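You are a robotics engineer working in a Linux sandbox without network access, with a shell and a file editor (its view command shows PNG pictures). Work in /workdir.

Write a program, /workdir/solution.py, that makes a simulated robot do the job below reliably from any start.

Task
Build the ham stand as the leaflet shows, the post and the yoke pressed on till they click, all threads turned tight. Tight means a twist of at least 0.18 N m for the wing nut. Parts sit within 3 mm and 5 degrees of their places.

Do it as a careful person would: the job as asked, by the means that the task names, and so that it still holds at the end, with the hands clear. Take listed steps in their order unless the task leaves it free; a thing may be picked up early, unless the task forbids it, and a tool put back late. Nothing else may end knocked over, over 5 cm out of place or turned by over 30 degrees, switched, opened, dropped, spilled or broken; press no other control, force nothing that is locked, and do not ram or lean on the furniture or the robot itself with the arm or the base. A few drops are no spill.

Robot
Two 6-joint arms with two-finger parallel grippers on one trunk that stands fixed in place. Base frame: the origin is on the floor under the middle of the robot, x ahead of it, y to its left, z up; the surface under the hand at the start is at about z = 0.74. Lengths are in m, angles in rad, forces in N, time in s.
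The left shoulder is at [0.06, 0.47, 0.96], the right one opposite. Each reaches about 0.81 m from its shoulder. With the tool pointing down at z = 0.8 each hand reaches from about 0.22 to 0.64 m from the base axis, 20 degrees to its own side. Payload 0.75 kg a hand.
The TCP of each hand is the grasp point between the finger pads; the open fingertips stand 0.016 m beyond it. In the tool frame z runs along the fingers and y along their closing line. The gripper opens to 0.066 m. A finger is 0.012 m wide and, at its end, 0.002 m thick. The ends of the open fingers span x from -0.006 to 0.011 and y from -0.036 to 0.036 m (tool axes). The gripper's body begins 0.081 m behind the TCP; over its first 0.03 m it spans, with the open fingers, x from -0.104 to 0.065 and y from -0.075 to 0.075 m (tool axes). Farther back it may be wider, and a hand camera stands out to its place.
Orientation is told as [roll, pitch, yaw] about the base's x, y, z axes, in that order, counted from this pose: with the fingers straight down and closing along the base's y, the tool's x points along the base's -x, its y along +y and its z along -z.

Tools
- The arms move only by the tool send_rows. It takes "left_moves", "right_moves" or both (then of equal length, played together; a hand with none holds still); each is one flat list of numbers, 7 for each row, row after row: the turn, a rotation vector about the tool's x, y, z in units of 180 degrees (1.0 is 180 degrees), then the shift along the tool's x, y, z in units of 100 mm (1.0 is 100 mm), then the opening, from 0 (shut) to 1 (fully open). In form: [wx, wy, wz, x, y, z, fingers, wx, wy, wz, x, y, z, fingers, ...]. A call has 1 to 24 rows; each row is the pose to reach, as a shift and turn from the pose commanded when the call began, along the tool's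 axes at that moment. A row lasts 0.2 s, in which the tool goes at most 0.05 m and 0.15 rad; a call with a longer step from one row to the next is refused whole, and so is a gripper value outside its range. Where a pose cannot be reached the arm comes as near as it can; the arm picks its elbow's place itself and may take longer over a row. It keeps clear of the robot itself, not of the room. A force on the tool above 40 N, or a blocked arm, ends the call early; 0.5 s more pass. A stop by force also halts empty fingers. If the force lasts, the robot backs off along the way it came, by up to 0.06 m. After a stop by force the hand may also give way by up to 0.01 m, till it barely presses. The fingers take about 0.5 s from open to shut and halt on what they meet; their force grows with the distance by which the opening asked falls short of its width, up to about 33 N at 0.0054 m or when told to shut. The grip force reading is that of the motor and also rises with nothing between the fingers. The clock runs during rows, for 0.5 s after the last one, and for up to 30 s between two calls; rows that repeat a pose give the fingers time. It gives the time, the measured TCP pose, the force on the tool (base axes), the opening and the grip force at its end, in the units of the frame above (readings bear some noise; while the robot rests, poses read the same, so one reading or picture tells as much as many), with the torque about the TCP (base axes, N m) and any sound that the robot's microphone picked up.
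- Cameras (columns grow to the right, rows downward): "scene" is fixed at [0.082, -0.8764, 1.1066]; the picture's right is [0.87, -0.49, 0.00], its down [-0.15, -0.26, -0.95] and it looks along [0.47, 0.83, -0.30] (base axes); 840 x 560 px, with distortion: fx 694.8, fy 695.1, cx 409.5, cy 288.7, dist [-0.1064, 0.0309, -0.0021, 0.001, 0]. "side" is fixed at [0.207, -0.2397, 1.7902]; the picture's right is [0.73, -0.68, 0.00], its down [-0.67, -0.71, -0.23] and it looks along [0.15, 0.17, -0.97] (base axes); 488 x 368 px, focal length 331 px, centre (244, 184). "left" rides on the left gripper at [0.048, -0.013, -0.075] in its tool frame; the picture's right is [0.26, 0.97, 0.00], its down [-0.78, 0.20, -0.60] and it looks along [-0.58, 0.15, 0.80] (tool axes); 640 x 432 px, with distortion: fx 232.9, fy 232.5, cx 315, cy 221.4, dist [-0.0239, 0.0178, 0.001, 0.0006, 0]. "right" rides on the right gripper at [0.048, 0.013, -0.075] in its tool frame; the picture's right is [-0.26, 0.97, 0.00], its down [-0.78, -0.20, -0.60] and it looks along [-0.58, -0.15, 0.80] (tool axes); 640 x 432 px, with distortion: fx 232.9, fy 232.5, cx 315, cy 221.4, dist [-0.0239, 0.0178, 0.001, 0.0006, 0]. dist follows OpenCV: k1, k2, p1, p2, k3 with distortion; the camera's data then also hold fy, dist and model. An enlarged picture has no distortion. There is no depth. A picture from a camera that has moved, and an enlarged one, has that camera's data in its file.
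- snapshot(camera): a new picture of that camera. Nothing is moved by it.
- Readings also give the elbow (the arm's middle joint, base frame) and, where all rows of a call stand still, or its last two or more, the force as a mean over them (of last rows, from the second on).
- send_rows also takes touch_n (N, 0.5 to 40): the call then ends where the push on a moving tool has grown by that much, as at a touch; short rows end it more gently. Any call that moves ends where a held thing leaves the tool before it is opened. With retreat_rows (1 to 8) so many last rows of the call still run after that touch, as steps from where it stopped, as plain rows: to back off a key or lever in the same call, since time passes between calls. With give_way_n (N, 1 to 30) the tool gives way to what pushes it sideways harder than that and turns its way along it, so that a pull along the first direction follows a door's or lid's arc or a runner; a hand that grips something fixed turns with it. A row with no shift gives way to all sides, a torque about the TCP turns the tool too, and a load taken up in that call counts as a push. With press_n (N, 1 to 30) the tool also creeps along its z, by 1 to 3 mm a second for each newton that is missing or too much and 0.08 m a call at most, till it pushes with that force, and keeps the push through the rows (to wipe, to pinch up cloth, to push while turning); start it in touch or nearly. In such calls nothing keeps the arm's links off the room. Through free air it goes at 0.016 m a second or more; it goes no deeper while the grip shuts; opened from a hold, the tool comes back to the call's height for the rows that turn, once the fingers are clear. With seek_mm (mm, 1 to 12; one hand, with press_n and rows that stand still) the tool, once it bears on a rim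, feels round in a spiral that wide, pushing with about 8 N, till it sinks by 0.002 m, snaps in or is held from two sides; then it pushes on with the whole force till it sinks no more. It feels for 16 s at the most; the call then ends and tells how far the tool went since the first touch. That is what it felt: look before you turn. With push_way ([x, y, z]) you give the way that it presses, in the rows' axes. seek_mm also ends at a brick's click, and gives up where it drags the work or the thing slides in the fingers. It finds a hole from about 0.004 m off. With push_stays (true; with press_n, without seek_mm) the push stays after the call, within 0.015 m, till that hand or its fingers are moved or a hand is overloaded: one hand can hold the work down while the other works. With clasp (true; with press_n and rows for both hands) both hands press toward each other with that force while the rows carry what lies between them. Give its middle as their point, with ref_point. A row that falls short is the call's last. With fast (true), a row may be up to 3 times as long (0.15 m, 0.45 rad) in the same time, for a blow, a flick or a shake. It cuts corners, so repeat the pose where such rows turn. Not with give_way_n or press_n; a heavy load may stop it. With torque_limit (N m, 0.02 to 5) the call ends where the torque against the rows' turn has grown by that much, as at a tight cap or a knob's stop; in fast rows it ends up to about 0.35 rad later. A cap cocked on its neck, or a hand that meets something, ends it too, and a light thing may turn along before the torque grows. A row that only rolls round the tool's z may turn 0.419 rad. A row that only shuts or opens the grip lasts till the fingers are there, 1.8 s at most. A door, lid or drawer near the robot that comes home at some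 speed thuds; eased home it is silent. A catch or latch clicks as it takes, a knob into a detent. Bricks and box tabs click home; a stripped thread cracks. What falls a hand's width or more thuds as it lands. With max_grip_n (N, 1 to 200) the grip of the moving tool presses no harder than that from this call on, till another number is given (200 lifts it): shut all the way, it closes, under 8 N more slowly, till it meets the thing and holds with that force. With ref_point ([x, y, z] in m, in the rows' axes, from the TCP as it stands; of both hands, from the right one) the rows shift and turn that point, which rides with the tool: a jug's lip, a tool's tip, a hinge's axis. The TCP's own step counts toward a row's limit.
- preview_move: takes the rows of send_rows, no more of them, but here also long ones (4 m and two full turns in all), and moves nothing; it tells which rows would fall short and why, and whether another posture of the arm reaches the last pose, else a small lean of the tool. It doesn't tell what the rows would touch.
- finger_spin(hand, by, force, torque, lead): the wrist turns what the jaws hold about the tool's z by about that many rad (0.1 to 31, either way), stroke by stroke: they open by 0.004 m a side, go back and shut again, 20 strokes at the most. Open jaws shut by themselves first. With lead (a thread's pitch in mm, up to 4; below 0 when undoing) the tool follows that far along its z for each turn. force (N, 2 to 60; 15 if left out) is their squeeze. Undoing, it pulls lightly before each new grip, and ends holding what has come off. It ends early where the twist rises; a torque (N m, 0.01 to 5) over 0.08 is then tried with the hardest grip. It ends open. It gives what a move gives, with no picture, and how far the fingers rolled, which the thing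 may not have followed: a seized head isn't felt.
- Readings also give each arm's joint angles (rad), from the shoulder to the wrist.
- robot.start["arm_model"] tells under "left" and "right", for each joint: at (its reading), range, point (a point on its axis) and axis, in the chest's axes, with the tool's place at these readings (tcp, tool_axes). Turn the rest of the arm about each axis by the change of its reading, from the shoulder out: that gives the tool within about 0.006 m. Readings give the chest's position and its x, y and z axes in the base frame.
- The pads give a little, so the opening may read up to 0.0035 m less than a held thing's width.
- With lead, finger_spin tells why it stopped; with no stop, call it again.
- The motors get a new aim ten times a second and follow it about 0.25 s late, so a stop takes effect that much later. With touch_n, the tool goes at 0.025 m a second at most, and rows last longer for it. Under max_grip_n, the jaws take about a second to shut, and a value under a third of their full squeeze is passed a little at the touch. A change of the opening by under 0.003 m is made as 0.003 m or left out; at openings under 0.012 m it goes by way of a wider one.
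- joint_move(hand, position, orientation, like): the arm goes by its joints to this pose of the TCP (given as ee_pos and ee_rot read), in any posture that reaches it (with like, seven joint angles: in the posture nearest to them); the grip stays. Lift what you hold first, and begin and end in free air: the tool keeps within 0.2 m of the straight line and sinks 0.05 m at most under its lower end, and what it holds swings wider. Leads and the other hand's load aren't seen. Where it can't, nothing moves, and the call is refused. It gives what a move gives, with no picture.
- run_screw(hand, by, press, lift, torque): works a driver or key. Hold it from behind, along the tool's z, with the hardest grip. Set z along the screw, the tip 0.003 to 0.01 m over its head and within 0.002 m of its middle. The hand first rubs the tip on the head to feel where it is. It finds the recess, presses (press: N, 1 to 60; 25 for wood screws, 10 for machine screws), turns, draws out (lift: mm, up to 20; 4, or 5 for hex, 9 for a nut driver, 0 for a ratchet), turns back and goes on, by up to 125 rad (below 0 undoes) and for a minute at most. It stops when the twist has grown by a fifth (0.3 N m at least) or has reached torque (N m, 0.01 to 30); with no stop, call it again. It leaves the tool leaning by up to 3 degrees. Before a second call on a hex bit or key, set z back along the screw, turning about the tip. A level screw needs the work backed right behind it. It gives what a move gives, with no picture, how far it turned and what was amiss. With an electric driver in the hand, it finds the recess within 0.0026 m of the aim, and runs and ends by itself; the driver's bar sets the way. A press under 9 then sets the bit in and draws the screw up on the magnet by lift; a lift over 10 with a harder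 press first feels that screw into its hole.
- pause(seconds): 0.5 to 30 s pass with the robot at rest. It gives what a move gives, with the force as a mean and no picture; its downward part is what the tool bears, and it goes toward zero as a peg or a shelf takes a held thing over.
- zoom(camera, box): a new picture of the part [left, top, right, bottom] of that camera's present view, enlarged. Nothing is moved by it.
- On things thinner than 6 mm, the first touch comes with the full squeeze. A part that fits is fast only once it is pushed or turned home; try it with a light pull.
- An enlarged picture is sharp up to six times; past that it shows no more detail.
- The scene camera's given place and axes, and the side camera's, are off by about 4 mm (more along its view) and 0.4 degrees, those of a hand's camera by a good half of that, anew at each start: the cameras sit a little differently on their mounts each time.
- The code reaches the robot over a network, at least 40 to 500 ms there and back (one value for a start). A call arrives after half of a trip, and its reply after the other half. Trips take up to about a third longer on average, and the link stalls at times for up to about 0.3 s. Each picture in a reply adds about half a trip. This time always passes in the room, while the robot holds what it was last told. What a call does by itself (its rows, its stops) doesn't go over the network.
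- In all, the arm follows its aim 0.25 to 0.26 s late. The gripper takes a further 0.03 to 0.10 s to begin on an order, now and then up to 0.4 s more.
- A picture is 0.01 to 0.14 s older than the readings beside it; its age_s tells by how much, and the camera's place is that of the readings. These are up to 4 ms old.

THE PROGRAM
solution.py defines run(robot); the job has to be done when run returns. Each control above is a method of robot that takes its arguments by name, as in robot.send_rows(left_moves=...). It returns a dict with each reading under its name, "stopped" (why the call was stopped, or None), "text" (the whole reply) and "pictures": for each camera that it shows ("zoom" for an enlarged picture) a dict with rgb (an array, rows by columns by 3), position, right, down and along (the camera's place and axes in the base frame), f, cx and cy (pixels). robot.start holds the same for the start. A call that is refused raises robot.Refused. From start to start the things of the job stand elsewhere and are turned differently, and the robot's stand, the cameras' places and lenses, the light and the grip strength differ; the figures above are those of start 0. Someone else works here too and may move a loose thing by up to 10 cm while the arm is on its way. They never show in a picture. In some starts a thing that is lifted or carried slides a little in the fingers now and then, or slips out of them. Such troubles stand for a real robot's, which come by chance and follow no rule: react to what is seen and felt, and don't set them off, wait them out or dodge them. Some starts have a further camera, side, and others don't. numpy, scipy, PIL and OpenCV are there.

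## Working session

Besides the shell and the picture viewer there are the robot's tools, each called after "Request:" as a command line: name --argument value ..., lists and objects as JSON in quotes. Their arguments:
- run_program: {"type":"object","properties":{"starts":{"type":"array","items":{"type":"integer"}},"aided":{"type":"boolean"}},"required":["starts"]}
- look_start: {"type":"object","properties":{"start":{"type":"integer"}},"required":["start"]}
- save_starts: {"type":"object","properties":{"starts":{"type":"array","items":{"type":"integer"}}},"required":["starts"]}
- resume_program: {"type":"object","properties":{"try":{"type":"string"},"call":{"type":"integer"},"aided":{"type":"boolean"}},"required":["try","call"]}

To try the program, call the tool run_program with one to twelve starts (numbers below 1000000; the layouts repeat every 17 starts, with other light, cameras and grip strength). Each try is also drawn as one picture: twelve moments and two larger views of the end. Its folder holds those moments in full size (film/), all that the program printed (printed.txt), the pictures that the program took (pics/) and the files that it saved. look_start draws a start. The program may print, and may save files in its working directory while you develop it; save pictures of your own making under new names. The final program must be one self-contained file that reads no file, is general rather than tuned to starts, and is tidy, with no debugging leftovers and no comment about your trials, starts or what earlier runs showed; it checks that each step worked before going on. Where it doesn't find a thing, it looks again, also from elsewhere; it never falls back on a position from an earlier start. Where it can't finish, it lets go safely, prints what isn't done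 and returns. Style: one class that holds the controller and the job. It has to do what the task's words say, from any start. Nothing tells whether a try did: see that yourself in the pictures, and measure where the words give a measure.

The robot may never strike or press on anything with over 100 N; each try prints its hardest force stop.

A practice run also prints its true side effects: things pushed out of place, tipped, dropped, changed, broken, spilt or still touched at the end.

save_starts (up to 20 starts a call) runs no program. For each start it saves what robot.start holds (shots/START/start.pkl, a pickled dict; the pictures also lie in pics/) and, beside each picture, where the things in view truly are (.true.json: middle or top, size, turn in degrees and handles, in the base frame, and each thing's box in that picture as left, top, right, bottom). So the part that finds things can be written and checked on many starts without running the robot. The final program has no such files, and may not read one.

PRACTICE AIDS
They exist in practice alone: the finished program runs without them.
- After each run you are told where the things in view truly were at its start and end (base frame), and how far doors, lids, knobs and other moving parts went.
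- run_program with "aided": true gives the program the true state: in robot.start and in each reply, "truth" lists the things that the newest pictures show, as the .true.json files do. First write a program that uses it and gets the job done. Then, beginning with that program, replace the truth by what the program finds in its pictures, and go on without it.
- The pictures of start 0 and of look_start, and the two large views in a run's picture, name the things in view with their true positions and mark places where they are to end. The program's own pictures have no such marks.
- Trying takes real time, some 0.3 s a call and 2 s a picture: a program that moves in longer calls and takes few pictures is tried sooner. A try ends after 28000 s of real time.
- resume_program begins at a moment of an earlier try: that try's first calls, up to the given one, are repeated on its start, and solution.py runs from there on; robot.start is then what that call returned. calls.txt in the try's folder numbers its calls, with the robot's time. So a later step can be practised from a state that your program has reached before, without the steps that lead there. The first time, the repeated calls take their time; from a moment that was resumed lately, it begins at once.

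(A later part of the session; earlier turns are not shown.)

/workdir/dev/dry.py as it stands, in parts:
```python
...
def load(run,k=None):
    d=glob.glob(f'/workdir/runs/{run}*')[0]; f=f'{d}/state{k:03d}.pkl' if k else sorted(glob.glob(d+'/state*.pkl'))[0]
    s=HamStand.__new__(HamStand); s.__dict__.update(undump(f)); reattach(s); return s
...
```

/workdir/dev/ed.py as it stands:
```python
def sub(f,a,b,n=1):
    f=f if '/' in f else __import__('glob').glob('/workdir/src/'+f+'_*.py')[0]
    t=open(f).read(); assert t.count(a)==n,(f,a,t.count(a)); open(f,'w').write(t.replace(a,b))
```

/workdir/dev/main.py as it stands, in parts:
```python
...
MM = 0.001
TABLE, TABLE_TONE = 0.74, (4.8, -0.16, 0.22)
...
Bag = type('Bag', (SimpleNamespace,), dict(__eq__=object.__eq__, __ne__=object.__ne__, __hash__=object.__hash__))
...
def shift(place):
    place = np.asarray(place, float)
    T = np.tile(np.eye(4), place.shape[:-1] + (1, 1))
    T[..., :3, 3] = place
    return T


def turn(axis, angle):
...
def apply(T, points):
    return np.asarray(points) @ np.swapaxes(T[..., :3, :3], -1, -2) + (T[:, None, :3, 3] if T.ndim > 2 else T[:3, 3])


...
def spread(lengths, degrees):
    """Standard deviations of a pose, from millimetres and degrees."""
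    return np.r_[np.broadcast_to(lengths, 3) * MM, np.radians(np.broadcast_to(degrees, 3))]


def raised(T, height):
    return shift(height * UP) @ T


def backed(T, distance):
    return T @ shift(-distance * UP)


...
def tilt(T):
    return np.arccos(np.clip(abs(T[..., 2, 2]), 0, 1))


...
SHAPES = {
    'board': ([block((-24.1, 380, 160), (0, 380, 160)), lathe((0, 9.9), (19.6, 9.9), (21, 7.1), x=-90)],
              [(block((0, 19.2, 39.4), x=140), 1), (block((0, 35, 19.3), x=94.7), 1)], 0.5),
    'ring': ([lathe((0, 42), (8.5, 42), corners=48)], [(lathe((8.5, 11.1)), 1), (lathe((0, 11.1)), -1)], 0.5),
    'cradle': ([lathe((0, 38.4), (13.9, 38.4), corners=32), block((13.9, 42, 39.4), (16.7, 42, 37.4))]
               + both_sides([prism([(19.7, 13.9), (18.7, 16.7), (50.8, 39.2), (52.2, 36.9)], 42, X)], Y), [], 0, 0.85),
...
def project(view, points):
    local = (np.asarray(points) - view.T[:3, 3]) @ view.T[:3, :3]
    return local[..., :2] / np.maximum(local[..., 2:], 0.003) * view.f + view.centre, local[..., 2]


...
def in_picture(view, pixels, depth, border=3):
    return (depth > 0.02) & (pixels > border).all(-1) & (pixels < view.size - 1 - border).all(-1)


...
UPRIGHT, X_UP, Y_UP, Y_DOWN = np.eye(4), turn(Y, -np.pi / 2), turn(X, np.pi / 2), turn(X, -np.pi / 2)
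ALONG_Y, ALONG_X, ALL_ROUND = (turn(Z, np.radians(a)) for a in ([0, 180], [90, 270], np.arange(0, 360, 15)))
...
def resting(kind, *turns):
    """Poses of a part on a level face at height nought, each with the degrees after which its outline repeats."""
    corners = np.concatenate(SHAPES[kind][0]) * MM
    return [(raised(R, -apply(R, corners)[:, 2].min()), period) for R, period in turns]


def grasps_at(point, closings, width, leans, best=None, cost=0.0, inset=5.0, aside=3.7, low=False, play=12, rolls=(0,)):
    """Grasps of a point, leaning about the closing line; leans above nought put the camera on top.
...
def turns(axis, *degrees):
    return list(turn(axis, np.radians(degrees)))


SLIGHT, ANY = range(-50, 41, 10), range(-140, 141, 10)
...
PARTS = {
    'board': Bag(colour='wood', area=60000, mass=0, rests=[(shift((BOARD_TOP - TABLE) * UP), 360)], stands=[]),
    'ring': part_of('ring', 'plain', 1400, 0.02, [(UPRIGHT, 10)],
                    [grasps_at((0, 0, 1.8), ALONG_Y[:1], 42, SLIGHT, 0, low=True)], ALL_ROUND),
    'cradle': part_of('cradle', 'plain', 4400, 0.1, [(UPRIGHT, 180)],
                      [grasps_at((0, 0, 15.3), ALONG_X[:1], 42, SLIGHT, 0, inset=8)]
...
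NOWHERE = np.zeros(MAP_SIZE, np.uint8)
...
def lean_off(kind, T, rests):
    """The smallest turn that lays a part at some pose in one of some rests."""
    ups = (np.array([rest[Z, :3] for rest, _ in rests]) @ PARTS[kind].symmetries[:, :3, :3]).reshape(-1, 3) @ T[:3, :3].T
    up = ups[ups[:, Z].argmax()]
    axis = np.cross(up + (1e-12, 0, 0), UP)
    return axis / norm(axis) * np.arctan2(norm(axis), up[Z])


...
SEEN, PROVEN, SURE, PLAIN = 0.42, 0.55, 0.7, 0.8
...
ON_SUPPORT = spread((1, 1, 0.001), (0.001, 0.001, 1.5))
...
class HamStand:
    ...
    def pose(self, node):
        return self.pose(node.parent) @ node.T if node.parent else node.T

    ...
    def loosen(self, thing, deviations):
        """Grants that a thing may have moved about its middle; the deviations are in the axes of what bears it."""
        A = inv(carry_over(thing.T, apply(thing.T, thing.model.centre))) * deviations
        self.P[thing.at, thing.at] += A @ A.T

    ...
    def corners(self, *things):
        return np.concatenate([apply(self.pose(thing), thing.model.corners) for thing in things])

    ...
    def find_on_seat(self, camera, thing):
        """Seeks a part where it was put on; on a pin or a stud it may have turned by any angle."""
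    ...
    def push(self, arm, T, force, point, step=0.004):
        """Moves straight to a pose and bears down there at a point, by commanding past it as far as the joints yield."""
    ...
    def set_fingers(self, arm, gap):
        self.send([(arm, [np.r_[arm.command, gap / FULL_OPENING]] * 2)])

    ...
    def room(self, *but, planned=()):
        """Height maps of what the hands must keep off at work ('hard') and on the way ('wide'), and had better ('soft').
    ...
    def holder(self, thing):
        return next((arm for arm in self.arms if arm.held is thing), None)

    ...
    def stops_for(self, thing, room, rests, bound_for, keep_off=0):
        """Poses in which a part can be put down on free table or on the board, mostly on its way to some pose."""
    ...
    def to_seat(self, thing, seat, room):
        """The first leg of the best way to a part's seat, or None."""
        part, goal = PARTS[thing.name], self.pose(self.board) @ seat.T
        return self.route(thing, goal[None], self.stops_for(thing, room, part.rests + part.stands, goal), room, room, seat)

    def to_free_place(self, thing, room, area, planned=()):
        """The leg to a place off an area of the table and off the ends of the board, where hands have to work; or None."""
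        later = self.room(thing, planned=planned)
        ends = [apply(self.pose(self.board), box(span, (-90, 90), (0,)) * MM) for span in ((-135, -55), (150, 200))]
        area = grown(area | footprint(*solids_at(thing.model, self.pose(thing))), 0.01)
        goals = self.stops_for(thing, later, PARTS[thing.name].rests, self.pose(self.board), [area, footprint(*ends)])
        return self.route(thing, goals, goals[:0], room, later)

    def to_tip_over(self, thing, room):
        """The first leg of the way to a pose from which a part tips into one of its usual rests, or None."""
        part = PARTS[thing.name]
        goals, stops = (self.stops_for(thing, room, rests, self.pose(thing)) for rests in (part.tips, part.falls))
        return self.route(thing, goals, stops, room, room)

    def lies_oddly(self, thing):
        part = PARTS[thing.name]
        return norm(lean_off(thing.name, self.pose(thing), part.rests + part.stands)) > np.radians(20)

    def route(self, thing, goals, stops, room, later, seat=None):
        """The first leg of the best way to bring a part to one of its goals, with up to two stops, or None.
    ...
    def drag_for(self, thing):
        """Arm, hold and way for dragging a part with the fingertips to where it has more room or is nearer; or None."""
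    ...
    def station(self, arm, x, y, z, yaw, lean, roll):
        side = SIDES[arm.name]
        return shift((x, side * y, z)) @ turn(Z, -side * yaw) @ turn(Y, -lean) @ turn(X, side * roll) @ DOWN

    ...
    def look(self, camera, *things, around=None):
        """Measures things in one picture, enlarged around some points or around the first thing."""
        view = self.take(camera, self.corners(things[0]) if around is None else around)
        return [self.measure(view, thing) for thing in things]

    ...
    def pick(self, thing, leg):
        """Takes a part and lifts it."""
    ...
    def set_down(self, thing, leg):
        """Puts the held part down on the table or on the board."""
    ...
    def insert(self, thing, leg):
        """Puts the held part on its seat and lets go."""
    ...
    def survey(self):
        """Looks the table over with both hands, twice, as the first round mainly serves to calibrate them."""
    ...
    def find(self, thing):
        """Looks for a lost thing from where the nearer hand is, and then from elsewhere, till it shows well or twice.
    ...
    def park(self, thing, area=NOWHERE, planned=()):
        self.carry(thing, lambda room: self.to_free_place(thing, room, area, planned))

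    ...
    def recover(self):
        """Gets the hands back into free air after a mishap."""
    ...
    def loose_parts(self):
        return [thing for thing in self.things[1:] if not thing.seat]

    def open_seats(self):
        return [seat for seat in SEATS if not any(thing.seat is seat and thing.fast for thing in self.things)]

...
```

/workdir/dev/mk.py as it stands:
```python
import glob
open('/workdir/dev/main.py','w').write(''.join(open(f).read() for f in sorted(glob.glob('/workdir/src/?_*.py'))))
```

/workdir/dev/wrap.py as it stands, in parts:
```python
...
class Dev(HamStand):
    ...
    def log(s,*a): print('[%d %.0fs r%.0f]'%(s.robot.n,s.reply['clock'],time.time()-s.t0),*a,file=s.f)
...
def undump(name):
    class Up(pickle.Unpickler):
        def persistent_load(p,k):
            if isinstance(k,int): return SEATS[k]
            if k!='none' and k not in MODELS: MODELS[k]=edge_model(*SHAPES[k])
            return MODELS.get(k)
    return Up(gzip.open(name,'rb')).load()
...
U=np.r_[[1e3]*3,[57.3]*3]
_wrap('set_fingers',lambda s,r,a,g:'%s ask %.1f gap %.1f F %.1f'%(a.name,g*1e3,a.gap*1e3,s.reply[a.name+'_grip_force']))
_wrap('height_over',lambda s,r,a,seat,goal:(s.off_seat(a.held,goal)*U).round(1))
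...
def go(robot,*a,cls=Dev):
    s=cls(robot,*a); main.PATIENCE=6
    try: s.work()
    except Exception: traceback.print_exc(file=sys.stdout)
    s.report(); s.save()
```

```bash
cd /workdir; bash dev/lg.sh 042_start202 496 516 'follow|set_fingers|board|doubt' 150 | head -30; echo; bash dev/lg.sh 042_start207 0 930 'follow|set_fingers|board|doubt| v[0-9]|trim|height|push|roll|centre|set_fast|DROP' 110 | grep -B4 -A3 -E "free way|no grasp"; cat src/d_motion.py
```

```text
[497 838s] v497 right nut 0.94 n 172 d [0.3 -0.4 0.5 0 -0.1 -0.2] m2 1 
[497 838s] > insert nut lean 0
[500 847s] v500 right nut 0.86 n 171 d [0. 0 0.1 -0.2 -0.1 0 ] m2 0 
[502 847s] v502 right nut 0.90 n 174 d [0. 0 0. -0.1 -0.1 0 ] m2 0 
[504 850s] v504 right nut 0.91 n 158 d [0. 0 0.1 -0.1 0 0 ] m2 0 
[505 853s] trim [-1.1 0.2 -4.1 0.1 0.3 0.2] -> [-1.1 0.2 -0.2 0. 0.3 0. ] [0. 0. 13. 0. -14. -3.]
[506 853s] v506 right nut 0.89 n 156 d [0. 0 0. 0 0 -0.] m2 0 
[507 855s] trim [-1. 0.3 -0.2 0.1 0.4 0. ] -> [-0.7 0.6 -0.2 0.2 0.3 0. ] [0. 0. 0. 0. 2. 0.]
[508 855s] !! send_rows stopped in row 6 (right hand): the force on the tool passed its limit at 40 N (the readings are from after the stop); the comm
[508 857s] TROUBLE a push was stopped: stopped in row 6 (right hand): the force on the tool passed its limit at 40 N (the readings are from after the 
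[509 857s] !! joint_move None {'stops so far': '1, the hardest at 40 N'} stops so far: 1, the hardest at 40 N
[510 858s] !! joint_move None {'stops so far': '1, the hardest at 40 N'} stops so far: 1, the hardest at 40 N
[511 858s] !! send_rows None {'stops so far': '1, the hardest at 40 N'} stops so far: 1, the hardest at 40 N
[511 861s] > pick nut right g106 seat 1 goal [0.32 -0.09 0.97] lean 1
[511 861s] > insert nut lean 0
[512 861s] !! send_rows None {'stops so far': '1, the hardest at 40 N'} stops so far: 1, the hardest at 40 N
[513 864s] v513 right nut 0.25 0.56 n 149 d [-1.2 0.5 0.1 -0.8 -3.2 -2.4] m2 1 MOVED
[515 864s] v515 right nut 0.55 0.55 n 156 d [0.1 -0.1 0.1 -0.2 -0.3 0. ] m2 0 
[516 864s] !! send_rows None {'stops so far': '1, the hardest at 40 N'} stops so far: 1, the hardest at 40 N

[461 913s] > set_down brace
[462 913s] !! send_rows stopped in row 16 (right hand): the held thing left the tool; the commanded pose is no
[467 925s] > find brace
[470 925s] > drag brace right [-0.03 -0.1 0. ] lean 0
[478 950s] TROUBLE no grasp takes the brace to where it is needed [('step', 2152), ('mount', 2081), ('carry', 
[480 952s] > find brace
[481 952s] > scan brace right
[486 965s] > pick brace right g8 seat 0 goal [0.6 -0.18 0.76] lean 30

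    # ------------------------------------------------------------ moving

    def joints_at(self, arm, T):
        """The joint readings at which the tool truly is at T."""
        return joints_for(inv(self.pose(arm.parent)) @ T @ inv(arm.tool.T)) - arm.slip

    def lead(self, arm, q, way=0):
        """How far the command must lie ahead of joints that are to move a given way (-1, 0 or 1) to q."""
        torque = mechanics(q, self.load_of(arm))[1]
        return way * (STICTION + STICTION_UNDER_LOAD * abs(torque)) - SAG * torque

    def anchor(self, arm):
        """Makes the commanded pose known by commanding, in free air, the pose that the arm is in."""
        command = arm.q + self.lead(arm, arm.q)
        T = arm.shoulder @ tool_of(command)
        angles = Rotation.from_matrix((T @ DOWN)[:3, :3]).as_euler('xyz')
        self.note(self.robot.joint_move(hand=arm.name, position=T[:3, 3].tolist(), orientation=angles.tolist(),
                                        like=list(self.reply[arm.name + '_joint angles'])))
        arm.command = command

    def send(self, tracks, **options):
        """Plays joint commands, given for each arm as rows of six angles and an opening.

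        Gives why it stopped early, if it did; the commanded pose is then only roughly known until it is anchored.
        """
        dense = [[np.r_[arm.command, arm.opening]] for arm, _ in tracks]
        for goals in zip(*(rows for _, rows in tracks)):
            count = 1
            for rows, goal in zip(dense, goals):
                T = tool_of(np.linspace(rows[-1], goal, 7)[:, :6])
                steps = inv(T[:-1]) @ T[1:]
                turns = Rotation.from_matrix(steps[:, :3, :3]).magnitude()
                pace = 6 * max(norm(steps[:, :3, 3], axis=1).max() / 0.042, turns.max() / 0.125)
                count = max(count, int(pace / (3 if np.array_equal(rows[-1][:5], goal[:5]) else 1)) + 1)
            for rows, goal in zip(dense, goals):
                rows.extend(np.linspace(rows[-1], goal, count + 1)[1:])
        for first in range(1, len(dense[0]), 24):
            moves = {}
            for (arm, _), rows in zip(tracks, dense):
                rows = np.array(rows[first:first + 24])
                steps = inv(tool_of(arm.command)) @ tool_of(rows[:, :6])
                turns = Rotation.from_matrix(steps[:, :3, :3]).as_rotvec() / np.pi
                moves[arm.name + '_moves'] = np.c_[turns, 10 * steps[:, :3, 3], rows[:, 6].clip(0, 1)].ravel().tolist()
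                arm.command, arm.opening = rows[-1, :6], rows[-1, 6]
            if self.note(self.robot.send_rows(**moves, **options))['stopped']:
                for arm, _ in tracks:
                    arm.command = arm.q + self.lead(arm, arm.q)
                return self.reply['stopped']
            for arm, _ in tracks if 'out of reach' in self.reply['text'] else ():
                self.anchor(arm)
        return None

    def play(self, arm, commands):
        stopped = self.send([(arm, np.c_[commands, np.full(len(commands), arm.opening)])])
        if stopped:
            raise RuntimeError(f'a push was stopped: {stopped}')

    def follow(self, *paths, opening=None):
        """Leads arms through joint readings, ahead of sag and friction, and then relaxes them so they don't creep."""
        tracks = []
        for arm, path in paths:
            commands, q, way = [], arm.q, 0
            for goal in path:
                way = np.where(abs(goal - q) > 0.0004, np.sign(goal - q), way)
                commands += [] if commands else [q + self.lead(arm, q, way)]
                commands.append(goal + self.lead(arm, goal, way))
                q = goal
            commands += [commands[-1]] * 3 + [q + self.lead(arm, q)]
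            tracks.append((arm, np.c_[commands, np.full(len(commands), arm.opening if opening is None else opening)]))
        stopped = self.send(tracks)
        if stopped:
            raise RuntimeError(f'a move was stopped: {stopped}')

    def travel(self, arm, T, gap=None):
        """A move through free air that keeps clear of all things."""
        carried = apply(arm.held.T, PARTS[arm.held.name].skin) if arm.held else None
        path = self.way(arm, self.pose(arm.tool), T, gap or arm.gap, self.room(), carried)
        if path is None:
            raise RuntimeError(f'the {arm.name} arm finds no free way')
        self.follow((arm, path), opening=gap and gap / FULL_OPENING)

    def line(self, arm, T, step=0.015, whole=True):
        """Joint readings on the straight way to a pose; unless the 'whole' way is needed, as far as the arm gets."""
        here = self.pose(arm.tool)
        path = self.joints_at(arm, between(here, T, int(norm(offset(here, T)[:3]) / step) + 1))
        smooth = abs(np.diff(path, axis=0, prepend=[arm.q])).max(1) < 1.2
        sound = np.logical_and.accumulate(smooth & (path[:, 4] > LEAST_BEND))
        if whole and not sound.all():
            raise RuntimeError(f'the {arm.name} arm falls short')
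        return path[sound] if sound[0] else arm.q[None]

    def glide(self, arm, T, step=0.015, whole=True):
        self.follow((arm, self.line(arm, T, step, whole)))

    def lift(self, arm, height):
        self.glide(arm, raised(self.pose(arm.tool), height), whole=False)

    def leverage(self, arm, T, point, tolerances):
        """How the joints move a point that rides with the tool, and how far it is from where T has it, in tolerances."""
        here = self.pose(arm.tool)
        weigh = carry_over(shift(here[:3, 3]), point) / tolerances[:, None]
        return weigh @ mechanics(arm.q + arm.slip)[0], weigh @ offset(here, T)

    def trim(self, arm, T, point, tolerances):
        """A short, exact move of a point, if it is worth it. As each joint that moves adds scatter, big ones may stay."""
        J, error = self.leverage(arm, T, point, tolerances)
        best, least = None, error @ error - 2
        for chosen in itertools.product((0, 1), repeat=3):
            A = J * (*chosen, 1, 1, 1)
            step = damped_inverse(A) @ error
            cost = norm(error - A @ step) ** 2 + norm(A * SCATTER) ** 2 / 2
            if cost < least and arm.q[4] + step[4] > LEAST_BEND:
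                best, least = step, cost
        if best is not None:
            count = int(norm(offset(self.pose(arm.tool), T)[:3]) / 0.003) + 1
            self.follow((arm, np.linspace(arm.q, arm.q + best, count + 1)[1:]))
        return best is not None

    def circle_down(self, arm, T, point):
        """Lowers a point by shoulder and wrist while the wrist makes it circle, so that chamfers can guide it."""
        J, error = self.leverage(arm, T, point, FINE)
        path = np.linspace(arm.q, arm.q + damped_inverse(J * (0, 1, 0, 1, 1, 1)) @ error, 21)
        left = np.arange(len(path))[::-1, None]
        circles = CIRCLING * np.minimum(1, left / 4) * np.c_[np.cos(left * np.pi / 2.5), np.sin(left * np.pi / 2.5)]
        sways = circles / FINE[:2] @ damped_inverse(J * (0, 0, 0, 1, 1, 1))[:, :2].T
        way = np.sign(path[-1] - arm.q) * (0, 1, 0, 0, 0, 0)
        rows = [q + self.lead(arm, q, way) + sway for q, sway in zip(path, sways)]
        self.play(arm, rows + rows[-1:] * 2 + [path[-1] + self.lead(arm, path[-1])])

    def push(self, arm, T, force, point, step=0.004):
        """Moves straight to a pose and bears down there at a point, by commanding past it as far as the joints yield."""
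        path = self.line(arm, T, step)
        J = carry_over(shift(T[:3, 3]), point) @ mechanics(path[-1])[0]
        give = np.linspace(0, force, int(force / 5) + 2)[1:, None] * (J[:3].T @ -UP) / STIFFNESS
        way = np.sign(np.round((path[-1] - arm.q) / 0.002)).astype(int)
        rows = [q + self.lead(arm, q, way) for q in path]
        self.play(arm, rows + list(rows[-1] + give[[*range(len(give)), -1, -1]]))

    def press(self, arm, force, point):
        """Bears down at a point from where the arm has come to rest."""
        J = carry_over(shift(self.pose(arm.tool)[:3, 3]), point) @ mechanics(arm.q)[0]
        self.play(arm, [arm.q + self.lead(arm, arm.q) - force * (J[:3].T @ UP) / STIFFNESS] * 3)

    def roll(self, arm, angle, gap, **options):
        """Sets the fingers and then turns the last joint alone to an angle."""
        opening = gap / FULL_OPENING
        return self.send([(arm, [np.r_[arm.command, opening], np.r_[arm.command[:5], angle, opening]])], **options)

    def relax(self, arm):
        self.send([(arm, [np.r_[arm.q + self.lead(arm, arm.q), arm.opening]] * 2)])

    def set_fingers(self, arm, gap):
        self.send([(arm, [np.r_[arm.command, gap / FULL_OPENING]] * 2)])
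```

```bash
cd /workdir; cp -r src src_042; cat dev/ed.py; cat dev/z4.py; cat > dev/p5.py <<'E'
from ed import sub
sub('b','''def usable(grasps''','''def low_grasps_at(point, rests, closings, width, leans, cost):
    """Grasps under a point of a part in some rests, with the fingertips just over what it lies on."""
    grasps = []
    for rest, _ in rests:
        place = [*apply(rest, np.multiply(point, MM))[:2] / MM, 0.9]
        for grasp in grasps_at(place, closings, width, leans, None, cost, low=True):
            grasps.append(Bag(**{**vars(grasp), 'T': inv(rest) @ grasp.T}))
    return grasps


def usable(grasps''')
sub('b','''                    grasps_at((0, 0, 15), ALONG_X[:1], 39.4, [*range(50, 141, 10), *range(-140, -49, 10)], None, 5, 2,
                              rolls=(-20, 0, 20)),
''','''                    low_grasps_at((0, 0, 15.5), resting('nut', *((R, 360) for R in FALLEN_NUT)), ALONG_X, 38.5, SLIGHT, 5),
''')
sub('b',"falls=turns(X, 90, 126, 180), tips=turns(X, 30)","falls=FALLEN_NUT + turns(X, 90), tips=turns(X, 30)")
sub('b',"PARTS = {","FALLEN_NUT = [R @ Y_UP for R in turns(Y, -23.5, 23.5)] + turns(X, 126, 180)\nPARTS = {")
sub('b',"spread(0, (30, 30, 0))","spread(0, (40, 40, 0))")
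sub('c','''        """Whether a part at some pose is mostly in the picture, not too steep and not inside other things."""''',
'''        """Whether a part at some pose is mostly in the picture, not inside other things, and level or propped by one."""''')
sub('c','''        return (in_picture(view, *project(view, skin)).mean() > 0.7 and min(depths, default=0) > -6 * MM
                and norm(lean_off(thing.name, T, part.rests + part.stands + part.falls)) < np.radians(45))''',
'''        lean = np.degrees(norm(lean_off(thing.name, T, part.rests + part.stands + part.falls)))
        return (in_picture(view, *project(view, skin)).mean() > 0.7 and min(depths) > -6 * MM
                and lean < (70 if min(depths) < 6 * MM else 15))''')
sub('f','''            self.loosen(thing, 3 * ON_SUPPORT)
            raise RuntimeError(f'the fingers missed the {thing.name}')''','''            thing.found = False
            raise RuntimeError(f'the fingers missed the {thing.name}')''')
sub('f','''        score = self.look(camera, self.board, thing, around=self.corners(thing))[1] or 0
        if score < SEEN and not self.find_on_seat(camera, thing):
            thing.found = False
            raise RuntimeError(f'the {thing.name} does not show at its place')
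''','''        thing.found = (self.look(camera, self.board, thing, around=self.corners(thing))[1] or 0) > SEEN
        if not thing.found:
            self.find(thing)
        if not thing.seat:
            raise RuntimeError(f'the {thing.name} has left its place')
''')
sub('e','''        free = (abs(tracks - level) < 0.008).mean((0, 2)) > 0.98
''','''        costs += (tracks[-1] < level - 0.008).mean(1)
        free = (tracks < level + 0.008).mean((0, 2)) > 0.98
''')
sub('c',"PATIENCE = 7","PATIENCE = 10")
sub('g',"range(120)","range(200)")
E
cd dev; python3 p5.py; python3 mk.py; sed -i 's/main.PATIENCE=6/main.PATIENCE=8/' wrap.py; cat dry.py | head -20
```

```text
def sub(f,a,b,n=1):
    f=f if '/' in f else __import__('glob').glob('/workdir/src/'+f+'_*.py')[0]
    t=open(f).read(); assert t.count(a)==n,(f,a,t.count(a)); open(f,'w').write(t.replace(a,b))
from dry import *
for run,k,name in (('040_start194',392,'yoke'),('040_start190',487,'nut')):
    s=load(run,k); t=min((t for t in s.loose_parts() if t.name==name),key=lambda t:s.pose(t)[1,3]); t.found=True
    if name=='nut': T=s.pose(t); t.T=inv(s.pose(s.board))@shift([.423,-.228,s.pose(s.board)[2,3]])@turn(Z,heading(T))
    for n in range(3):
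        t0=time.time(); l=s.drag_for(t); print(name,s.pose(t)[:3,3],l and (l.arm.name,l.way,np.degrees(tilt(s.pose(t)@l.hold))),'%.1fs'%(time.time()-t0))
        if not l: break
        print(' way',s.way(l.arm,s.station(l.arm,*AT_REST),backed(s.pose(t)@l.hold,APPROACH),0.,s.room()) is not None)
        s.put(t,t.parent,shift(l.way)@s.pose(t),t.slack,1)
        if s.to_seat(t,s.open_seats()[0],s.room(t)): print(' ok'); break
"""dry run of the planner: ideal moves, no pictures"""
from u3 import *
import sys
class Dry(HamStand):
    def follow(s,*paths,opening=None):
        for arm,p in paths:
            p=np.array(p)
            if np.isnan(p).any(): raise RuntimeError('nan path')
            s.worst=min(s.worst,np.minimum(p-LOWEST,HIGHEST-p).min()); arm.q=p[-1]; s.refresh(arm)
            if opening is not None: arm.gap=opening*FULL_OPENING
    def send(s,*a,**k): pass
    def anchor(s,arm): pass
    def take(s,*a): return None
    def measure(s,v,t): return 1.
    def trim(s,*a): return False
    def set_fingers(s,arm,gap): arm.gap=gap or arm.leg.width-1e-3
    def peck(s,*a): return True
    start_thread=peck
    def sink(s,arm,seat,goal): s.glide(arm,s.over(arm,goal,0)); s.clicked=True; (seat.fastening and s.fastening_hold(Bag(seat=seat,parent=s.board,T=goal,name=seat.kind),0.)) if 0 else 0
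    def check_seat(s,t,c): t.fast=True
```

```bash
cd /workdir/dev; ls ../runs/042_start207/state8[45]* ../runs/042_start203/state4[23]* ../runs/042_start196/state33* ../runs/042_start198/state15*  ../runs/042_start205/state44* | sed 's/.*runs.042_//' | tr '\n' ' '; cat > z4.py <<'E'
from dry import *
print(len(PARTS['nut'].grasps.T))
for run,k,name in (('042_start196',339,'yoke'),):
    s=load(run,k); t=min((t for t in s.loose_parts() if t.name==name),key=lambda t:s.pose(t)[1,3]); t.found=True
    for n in range(3):
        t0=time.time(); l=s.drag_for(t); print(name,s.pose(t)[:3,3],l and (l.arm.name,l.way,np.degrees(tilt(s.pose(t)@l.hold))),'%.1fs'%(time.time()-t0))
        if not l: break
        print(' way',s.way(l.arm,s.station(l.arm,*AT_REST),backed(s.pose(t)@l.hold,APPROACH),0.,s.room()) is not None)
        s.put(t,t.parent,shift(l.way)@s.pose(t),t.slack,1)
        if s.to_seat(t,s.open_seats()[0],s.room(t)): print(' ok'); break
s=load('042_start207',854); t=[t for t in s.loose_parts()][0]
for rest,_ in PARTS['nut'].falls[:4]:
  for place,yaw in (((.54,.22),0),((.4,.3),1),((.3,.05),2.5),((.45,.15),4)):
    s.put(t,None,shift((*place,TABLE))@turn(Z,yaw)@rest,ON_SUPPORT,1); t.doubts[:]=0
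    t0=time.time(); r=s.room(t); l=s.to_seat(t,s.open_seats()[0],r) or s.to_free_place(t,r,NOWHERE); how='direct'
    if not l: l=s.to_tip_over(t,r); how='tip'
    print(rest[2,:3],place,how,l and (l.arm.name,l.index[1],int(np.degrees(tilt(s.pose(t)@l.hold))),int(np.degrees(tilt(l.goal@l.hold))),l.goal[2,:3],l.goal[:3,3]),'%.0fs'%(time.time()-t0))
E
python3 z4.py
```

```text
start196/state331.pkl start196/state333.pkl start196/state339.pkl start198/state153.pkl start198/state155.pkl start203/state421.pkl start203/state424.pkl start203/state429.pkl start203/state436.pkl start205/state442.pkl start205/state444.pkl start207/state847.pkl start207/state849.pkl start207/state854.pkl import 1.344778299331665 {'ring': 10, 'cradle': 47, 'post': 95, 'brace': 193, 'yoke': 66, 'bar': 88, 'nut': 127} [240, 59]
127
yoke [ 0.5  -0.05  0.78] ('right', array([-0.03,  0.1 ,  0.  ]), np.float64(30.000000000000018)) 0.6s
 way True
 ok
[0.4  0.92 0.  ] (0.54, 0.22) tip ('left', np.int64(56), 10, 52, array([-0.  ,  0.5 ,  0.87]), array([0.54, 0.22, 0.74])) 4s
[0.4  0.92 0.  ] (0.4, 0.3) direct ('left', np.int64(59), 39, 50, array([0., 0., 1.]), array([0.42, 0.3 , 0.74])) 4s
[0.4  0.92 0.  ] (0.3, 0.05) tip None 3s
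[0.4  0.92 0.  ] (0.45, 0.15) tip ('left', np.int64(43), 19, 43, array([-0.  ,  0.5 ,  0.87]), array([0.46, 0.14, 0.74])) 4s
[-0.4   0.92  0.  ] (0.54, 0.22) tip ('left', np.int64(76), 10, 52, array([-0.  ,  0.5 ,  0.87]), array([0.54, 0.23, 0.74])) 4s
[-0.4   0.92  0.  ] (0.4, 0.3) direct ('left', np.int64(79), 40, 50, array([-0., -0.,  1.]), array([ 0.38, -0.14,  0.77])) 3s
[-0.4   0.92  0.  ] (0.3, 0.05) tip None 4s
[-0.4   0.92  0.  ] (0.45, 0.15) tip ('left', np.int64(63), 19, 43, array([-0.  ,  0.5 ,  0.87]), array([0.44, 0.14, 0.74])) 4s
[ 0.    0.81 -0.59] (0.54, 0.22) tip ('left', np.int64(84), 10, 25, array([-0.,  1.,  0.]), array([0.51, 0.25, 0.75])) 5s
[ 0.    0.81 -0.59] (0.4, 0.3) tip ('left', np.int64(99), 39, 56, array([-0.  ,  0.5 ,  0.87]), array([0.4 , 0.3 , 0.74])) 3s
[ 0.    0.81 -0.59] (0.3, 0.05) tip None 3s
[ 0.    0.81 -0.59] (0.45, 0.15) tip ('left', np.int64(84), 10, 25, array([-0.,  1.,  0.]), array([0.43, 0.17, 0.75])) 5s
[ 0.  0. -1.] (0.54, 0.22) tip ('left', np.int64(94), 44, 46, array([-0., -1.,  0.]), array([0.51, 0.25, 0.75])) 4s
[ 0.  0. -1.] (0.4, 0.3) tip ('left', np.int64(109), 39, 50, array([0., 1., 0.]), array([0.51, 0.31, 0.75])) 5s
[ 0.  0. -1.] (0.3, 0.05) tip None 3s
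[ 0.  0. -1.] (0.45, 0.15) tip ('left', np.int64(90), 3, 50, array([-0.  , -0.81, -0.59]), array([0.44, 0.21, 0.76])) 4s
```

```bash
cd /workdir; cat >> dev/wrap.py <<'E'
def resume(robot,*cases):
    """picks the saved state that fits the moment"""
    def off(c):
        r=undump(glob.glob(f'/workdir/runs/{c[0]}*/state{c[1]:03d}.pkl')[0])['reply']
        return abs(np.subtract(r['left_ee_pos']+r['right_ee_pos'],robot.start['left_ee_pos']+robot.start['right_ee_pos'])).max()+1e-4*abs(r['clock']-robot.start['clock'])
    go(robot,*min(cases,key=off))
E
cat > solution.py <<'E'
import sys; sys.path.insert(0,'/workdir/dev')
import wrap
def run(robot): wrap.resume(robot,('042_start207',847),('042_start203',421),('042_start196',331),('042_start198',153),('042_start205',442))
E
```

```text
(no output)
```

Request:
resume_program --try "042_start207" --call 847

```text
start 207: the program ran to its end; ended at 2031 s after 198 calls; force stops 0; side effects: none; picture: runs/043_start207/film.png
truly, at the start (base frame, m): ham stand board middle [0.612, -0.068, 0.764], turned -90.0 degrees; glide ring middle [0.316, 0.121, 0.744], turned -98.0 degrees; swivel cradle middle [0.403, 0.264, 0.76], turned -103.0 degrees; wooden brace middle [0.446, 0.131, 0.749], turned -102.0 degrees; clamp bar middle [0.637, -0.352, 0.747], turned 165.0 degrees; wooden post middle [0.455, -0.111, 0.754], turned 80.0 degrees; hoof yoke middle [0.434, -0.242, 0.756], turned 27.0 degrees; wing nut middle [0.59, 0.185, 0.751], turned 39.0 degrees; wing nut middle [0.505, 0.35, 0.751], turned -102.0 degrees
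truly, at the end (base frame, m): ham stand board middle [0.428, -0.12, 0.764], turned -87.0 degrees; glide ring middle [0.423, -0.03, 0.772], turned 33.0 degrees; swivel cradle middle [0.423, -0.031, 0.797], turned 93.0 degrees; wooden brace middle [0.433, -0.217, 0.798], turned -87.0 degrees; clamp bar middle [0.435, -0.26, 0.965], turned -87.0 degrees; wooden post middle [0.435, -0.26, 0.836], turned 93.0 degrees; hoof yoke middle [0.435, -0.26, 0.944], turned -87.0 degrees; wing nut middle [0.477, -0.257, 0.984], turned -103.0 degrees; wing nut middle [0.393, -0.262, 0.984], turned 128.0 degrees; sealing ring middle [0.425, -0.49, 0.76], turned 90.0 degrees; folded blue t-shirt middle [0.45, 0.525, 0.771], turned -89.0 degrees; folded white t-shirt middle [0.46, 0.529, 0.75], turned -91.0 degrees; star disc middle [0.51, -0.49, 0.761], turned 90.0 degrees; disc board middle [0.51, -0.49, 0.749], turned -90.0 degrees; handle knob middle [0.415, -0.62, 0.749], turned 90.0 degrees; ribbon disc middle [0.595, -0.49, 0.761], turned 90.0 degrees
Mishap: the fingers missed the nut
Mishap: the fingers missed the nut
Mishap: the fingers missed the nut
The ham stand is built.
```

Request:
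resume_program --try "042_start203" --call 421

```text
start 203: the program ran to its end; ended at 1489 s after 319 calls; force stops 0; side effects: none; picture: runs/044_start203/film.png
truly, at the start (base frame, m): ham stand board middle [0.555, 0.023, 0.764], turned -87.0 degrees; glide ring middle [0.352, 0.268, 0.744], turned 85.0 degrees; swivel cradle middle [0.529, 0.326, 0.76], turned -132.0 degrees; wooden brace middle [0.373, 0.083, 0.749], turned -102.0 degrees; clamp bar middle [0.53, -0.343, 0.747], turned -81.0 degrees; wooden post middle [0.338, -0.068, 0.754], turned -114.0 degrees; hoof yoke middle [0.505, -0.222, 0.776], turned -83.0 degrees; wing nut middle [0.445, 0.287, 0.751], turned -88.0 degrees; wing nut middle [0.397, 0.375, 0.751], turned 133.0 degrees
truly, at the end (base frame, m): ham stand board middle [0.393, 0.023, 0.764], turned -96.0 degrees; glide ring middle [0.402, 0.112, 0.772], turned 52.0 degrees; swivel cradle middle [0.401, 0.113, 0.797], turned 84.0 degrees; wooden brace middle [0.383, -0.074, 0.798], turned -96.0 degrees; clamp bar middle [0.378, -0.116, 0.965], turned -96.0 degrees; wooden post middle [0.379, -0.116, 0.836], turned 85.0 degrees; hoof yoke middle [0.379, -0.116, 0.944], turned -96.0 degrees; wing nut middle [0.421, -0.121, 0.984], turned -59.0 degrees; wing nut middle [0.337, -0.112, 0.984], turned -47.0 degrees; sealing ring middle [0.375, -0.44, 0.76], turned 90.0 degrees; star disc middle [0.46, -0.44, 0.761], turned 90.0 degrees; folded blue t-shirt middle [0.4, 0.575, 0.771], turned -89.0 degrees; handle knob middle [0.365, -0.57, 0.749], turned 90.0 degrees; disc board middle [0.46, -0.44, 0.749], turned -90.0 degrees; folded white t-shirt middle [0.41, 0.579, 0.75], turned -91.0 degrees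; ribbon disc middle [0.545, -0.44, 0.761], turned 90.0 degrees
Mishap: the fingers missed the nut
Mishap: the nut is not where it was
Mishap: the cradle sits askew
The ham stand is built.
```

Request:
resume_program --try "042_start196" --call 331

```text
start 196: the program ran to its end; ended at 1298 s after 354 calls; force stops 0; side effects: none; picture: runs/045_start196/film.png
truly, at the start (base frame, m): ham stand board middle [0.546, -0.02, 0.764], turned 84.0 degrees; glide ring middle [0.327, 0.372, 0.744], turned -146.0 degrees; swivel cradle middle [0.599, 0.351, 0.76], turned 112.0 degrees; wooden brace middle [0.355, 0.161, 0.749], turned -124.0 degrees; clamp bar middle [0.665, -0.305, 0.747], turned -89.0 degrees; wooden post middle [0.363, -0.115, 0.754], turned -86.0 degrees; hoof yoke middle [0.428, -0.293, 0.756], turned 134.0 degrees; wing nut middle [0.463, 0.312, 0.751], turned -98.0 degrees; wing nut middle [0.592, 0.259, 0.751], turned 151.0 degrees; sealing ring middle [0.375, -0.39, 0.76], turned 90.0 degrees; star disc middle [0.46, -0.39, 0.761], turned 90.0 degrees; disc board middle [0.46, -0.39, 0.749], turned -90.0 degrees; ribbon disc middle [0.545, -0.39, 0.761], turned 90.0 degrees
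truly, at the end (base frame, m): ham stand board middle [0.41, 0.003, 0.764], turned 92.0 degrees; glide ring middle [0.413, -0.087, 0.772], turned -116.0 degrees; swivel cradle middle [0.413, -0.087, 0.797], turned 91.0 degrees; wooden brace middle [0.408, 0.1, 0.798], turned 92.0 degrees; clamp bar middle [0.407, 0.142, 0.965], turned -89.0 degrees; wooden post middle [0.407, 0.143, 0.836], turned -88.0 degrees; hoof yoke middle [0.407, 0.143, 0.944], turned 91.0 degrees; wing nut middle [0.449, 0.144, 0.984], turned -138.0 degrees; wing nut middle [0.365, 0.142, 0.984], turned -143.0 degrees; sealing ring middle [0.375, -0.39, 0.76], turned 90.0 degrees; handle knob middle [0.365, -0.52, 0.749], turned 90.0 degrees; star disc middle [0.46, -0.39, 0.761], turned 90.0 degrees; disc board middle [0.46, -0.39, 0.749], turned -90.0 degrees; folded blue t-shirt middle [0.4, 0.625, 0.771], turned -89.0 degrees; folded white t-shirt middle [0.41, 0.63, 0.75], turned -91.0 degrees; ribbon disc middle [0.545, -0.39, 0.761], turned 90.0 degrees
Mishap: no grasp takes the yoke to where it is needed
Mishap: the cradle sits askew
The ham stand is built.
```

```bash
cd /workdir; cat solution.py; for r in 043_start207 044_start203; do echo == $r; grep -E "adopt|TROUBLE|> (pick|drag|set_down)|set_fingers .* ask 0.0" runs/$r/log.txt | head -28 | sed -E 's/ r[0-9]+\]/]/; s/ +/ /g; s/\[\(.*//' | cut -c1-110; done
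```

```text
import sys; sys.path.insert(0,'/workdir/dev')
import wrap
def run(robot): wrap.resume(robot,('042_start207',847),('042_start203',421),('042_start196',331),('042_start198',153),('042_start205',442))
== 043_start207
[851 1647s] adopt v851 nut 0.69 [536. 219. 750.] up [-0.4 0.92 0. ]
[854 1661s] > pick nut left g79 seat 0 goal [ 0.38 -0.14 0.77] lean 40
[863 1680s] set_fingers left ask 0.0 gap 0.0 F 24.3
[863 1680s] TROUBLE the fingers missed the nut 
[877 1699s] adopt v877 nut 0.77 [505. 183. 750.] up [-0.4 0.92 -0. ]
[883 1716s] > pick nut left g60 seat 0 goal [ 0.38 -0.12 0.77] lean 50
[894 1739s] set_fingers left ask 0.0 gap 0.0 F 22.2
[894 1739s] TROUBLE the fingers missed the nut 
[903 1746s] adopt v903 nut 0.88 LEAN [525. 191. 749.] up [ 0.37 0.93 -0.01]
[906 1759s] > pick nut left g56 seat 0 goal [0.52 0.2 0.74] lean 11
[913 1776s] set_fingers left ask 0.0 gap 2.8 F 31.2
[913 1776s] TROUBLE the fingers missed the nut 
[920 1783s] adopt v920 nut 0.89 [522. 208. 751.] up [-0. -0. 1.]
[921 1783s] > pick nut left g3 seat 0 goal [ 0.38 -0.1 0.77] lean 20
[928 1798s] set_fingers left ask 0.0 gap 18.8 F 30.9
[930 1801s] > set_down nut
[939 1816s] > pick nut right g126 seat 1 goal [ 0.48 -0.25 0.97] lean 0
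[948 1838s] set_fingers right ask 0.0 gap 18.8 F 31.3
[977 1891s] set_fingers right ask 0.0 gap 18.8 F 31.2
[982 1900s] set_fingers right ask 0.0 gap 18.8 F 30.8
[986 1909s] set_fingers right ask 0.0 gap 18.8 F 31.6
[991 1919s] set_fingers right ask 0.0 gap 18.8 F 31.0
[995 1928s] set_fingers right ask 0.0 gap 18.8 F 31.0
[1000 1938s] set_fingers right ask 0.0 gap 18.8 F 30.8
[1004 1946s] set_fingers right ask 0.0 gap 18.8 F 30.8
[1008 1955s] set_fingers right ask 0.0 gap 18.8 F 31.1
[1012 1963s] set_fingers right ask 0.0 gap 18.8 F 31.5
[1017 1974s] set_fingers right ask 0.0 gap 18.8 F 31.2
== 044_start203
[426 814s] adopt v426 nut 0.98 [405. 150. 778.] up [0.4 0.92 0. ]
[429 831s] > pick nut left g40 seat 0 goal [0.36 0.02 0.77] lean 50
[439 853s] set_fingers left ask 0.0 gap 2.9 F 24.6
[439 853s] TROUBLE the fingers missed the nut 
[447 860s] adopt v447 nut 0.84 LEAN [441. 105. 831.] up [ 0.1 0.99 -0.01]
[454 876s] adopt v454 nut 0.82 LEAN [394. 147. 801.] up [-0.91 -0.1 0.4 ]
[457 892s] > pick nut left g8 seat 0 goal [0.34 0.02 0.77] lean 36
[460 903s] TROUBLE the nut is not where it was 
[465 906s] adopt v465 nut 0.97 LEAN [404. 144. 786.] up [-0.88 -0.05 0.46]
[469 921s] > pick nut left g124 seat 0 goal [0.34 0.02 0.77] lean 47
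[477 941s] set_fingers left ask 0.0 gap 18.7 F 24.9
[479 943s] > set_down nut
[489 963s] > pick nut right g126 seat 1 goal [ 0.34 -0.12 0.97] lean 0
[499 987s] set_fingers right ask 0.0 gap 18.9 F 24.9
[525 1039s] set_fingers right ask 0.0 gap 18.9 F 25.0
[529 1048s] set_fingers right ask 0.0 gap 18.9 F 24.6
[533 1057s] set_fingers right ask 0.0 gap 18.9 F 25.5
[537 1066s] set_fingers right ask 0.0 gap 18.9 F 25.5
[542 1077s] set_fingers right ask 0.0 gap 18.9 F 25.2
[547 1089s] set_fingers right ask 0.0 gap 18.9 F 24.5
[551 1098s] set_fingers right ask 0.0 gap 18.9 F 25.0
[555 1108s] set_fingers right ask 0.0 gap 18.9 F 24.7
[559 1117s] set_fingers right ask 0.0 gap 18.9 F 25.0
[564 1128s] set_fingers right ask 0.0 gap 18.9 F 25.0
[568 1138s] set_fingers right ask 0.0 gap 18.9 F 25.2
[572 1148s] set_fingers right ask 0.0 gap 18.9 F 25.2
[583 1161s] > pick nut left g126 seat 0 goal [0.34 0.02 0.77] lean 0
[593 1187s] set_fingers left ask 0.0 gap 18.9 F 24.6
```

```bash
cd /workdir; cat > dev/exp3.py <<'E'
"""practice only: lays a nut on its side and tries ways of standing it up again"""
import wrap,sys,traceback
from wrap import *
part=PARTS['nut']; G=part.grasps
old=[Bag(**{k:v[i] for k,v in vars(G).items()}) for i in range(len(G.T)) if G.cost[i]!=5]
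new=[]
for v,share in enumerate((0,.5,1)):
    for roll in (-23.5,23.5):
        rest=resting('nut',(turn(Y,np.radians(roll))@Y_UP,360))
        new+=low_grasps_at((0,0,15.5),rest,turn(Y,np.radians(roll*share))@ALONG_X,39.4,SLIGHT,5+v/100)
new+=low_grasps_at((0,0,15.5),resting('nut',*((R,360) for R in turns(X,126,180))),ALONG_X,39.4,SLIGHT,5.05)
part.grasps=G=usable(old+new,SHAPES['nut'][0])
class Exp(Dev):
    def grip(s,arm):
        cost=G.cost[arm.leg.index[1]]
        if cost>=5:
            T=raised(s.pose(arm.tool),-.003); s.push(arm,T,3,T[:3,3])
            s.look(arm.camera,arm.leg.thing)
            if s.soft:
                for gap in (40,38,36,34.5): s.set_fingers(arm,gap*MM)
                ok=abs(arm.gap-arm.leg.width)<5*MM and s.reply[arm.name+'_grip_force']>8; note='%.1f %.0fN'%(arm.gap*1e3,s.reply[arm.name+'_grip_force'])
            else: note=''
            ok=Dev.grip(s,arm); print('v%.2f lean %.0f soft %s gap %.1f'%(cost,np.degrees(tilt(s.pose(arm.tool))),note,arm.gap*1e3),'n',s.robot.n)
            return ok
        return Dev.grip(s,arm)
    def work(s):
        s.survey(); trial=int(abs(s.robot.start['left_ee_pos'][0])*1e6); first=trial
        nuts=[t for t in s.things if t.name=='nut' and t.found]; t=min(nuts,key=lambda t:norm(s.pose(t)[:2,3]-(.45,.3)))
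        for k in range(40):
            if trial>=first+6: break
            try:
                s.recover()
                if not t.found: s.find(t); print(' lies',s.pose(t)[2,:3].round(1)); continue
                room=s.room(t); t.doubts[:]=0
                if s.holder(t): s.park(t)
                elif not s.lies_oddly(t):
                    goals=s.stops_for(t,room,resting('nut',(turn(X,np.radians(75)),360)),shift((.45,.3,TABLE)))
                    t.doubts[:,:len(G.T)]=1e3*(G.cost>=4)
                    leg=s.route(t,goals,goals[:0],room,room); s.pick(t,leg); s.set_down(t,leg)
                else:
                    trial+=1; s.soft=trial%2
                    t.doubts[:,:len(G.T)]=1e3*((G.cost>=5)&(G.cost<5.04)&(abs(G.cost-5-trial%3/100)>.001))
                    leg=s.to_tip_over(t,room) or s.to_free_place(t,room,NOWHERE)
                    if not leg: s.park(t); continue
                    s.pick(t,leg); s.set_down(t,leg); print(' set',leg.goal[2,:3].round(1))
            except (RuntimeError,ValueError,AttributeError) as e: s.log('TROUBLE',e); print(' x',str(e)[:30])
def go(robot,*a): wrap.go(robot,*a,cls=Exp)
E
cd dev; python3 -c "
import exp3; import numpy as np; print(np.unique(exp3.G.cost,return_counts=True))"; cat > ../solution.py <<'E'
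import sys; sys.path.insert(0,'/workdir/dev')
import exp3
def run(robot): exp3.go(robot)
E
```

```text
(array([0.  , 0.1 , 3.  , 4.  , 5.  , 5.01, 5.02, 5.05]), array([ 1, 10, 26, 10, 40, 40, 20, 40]))
```

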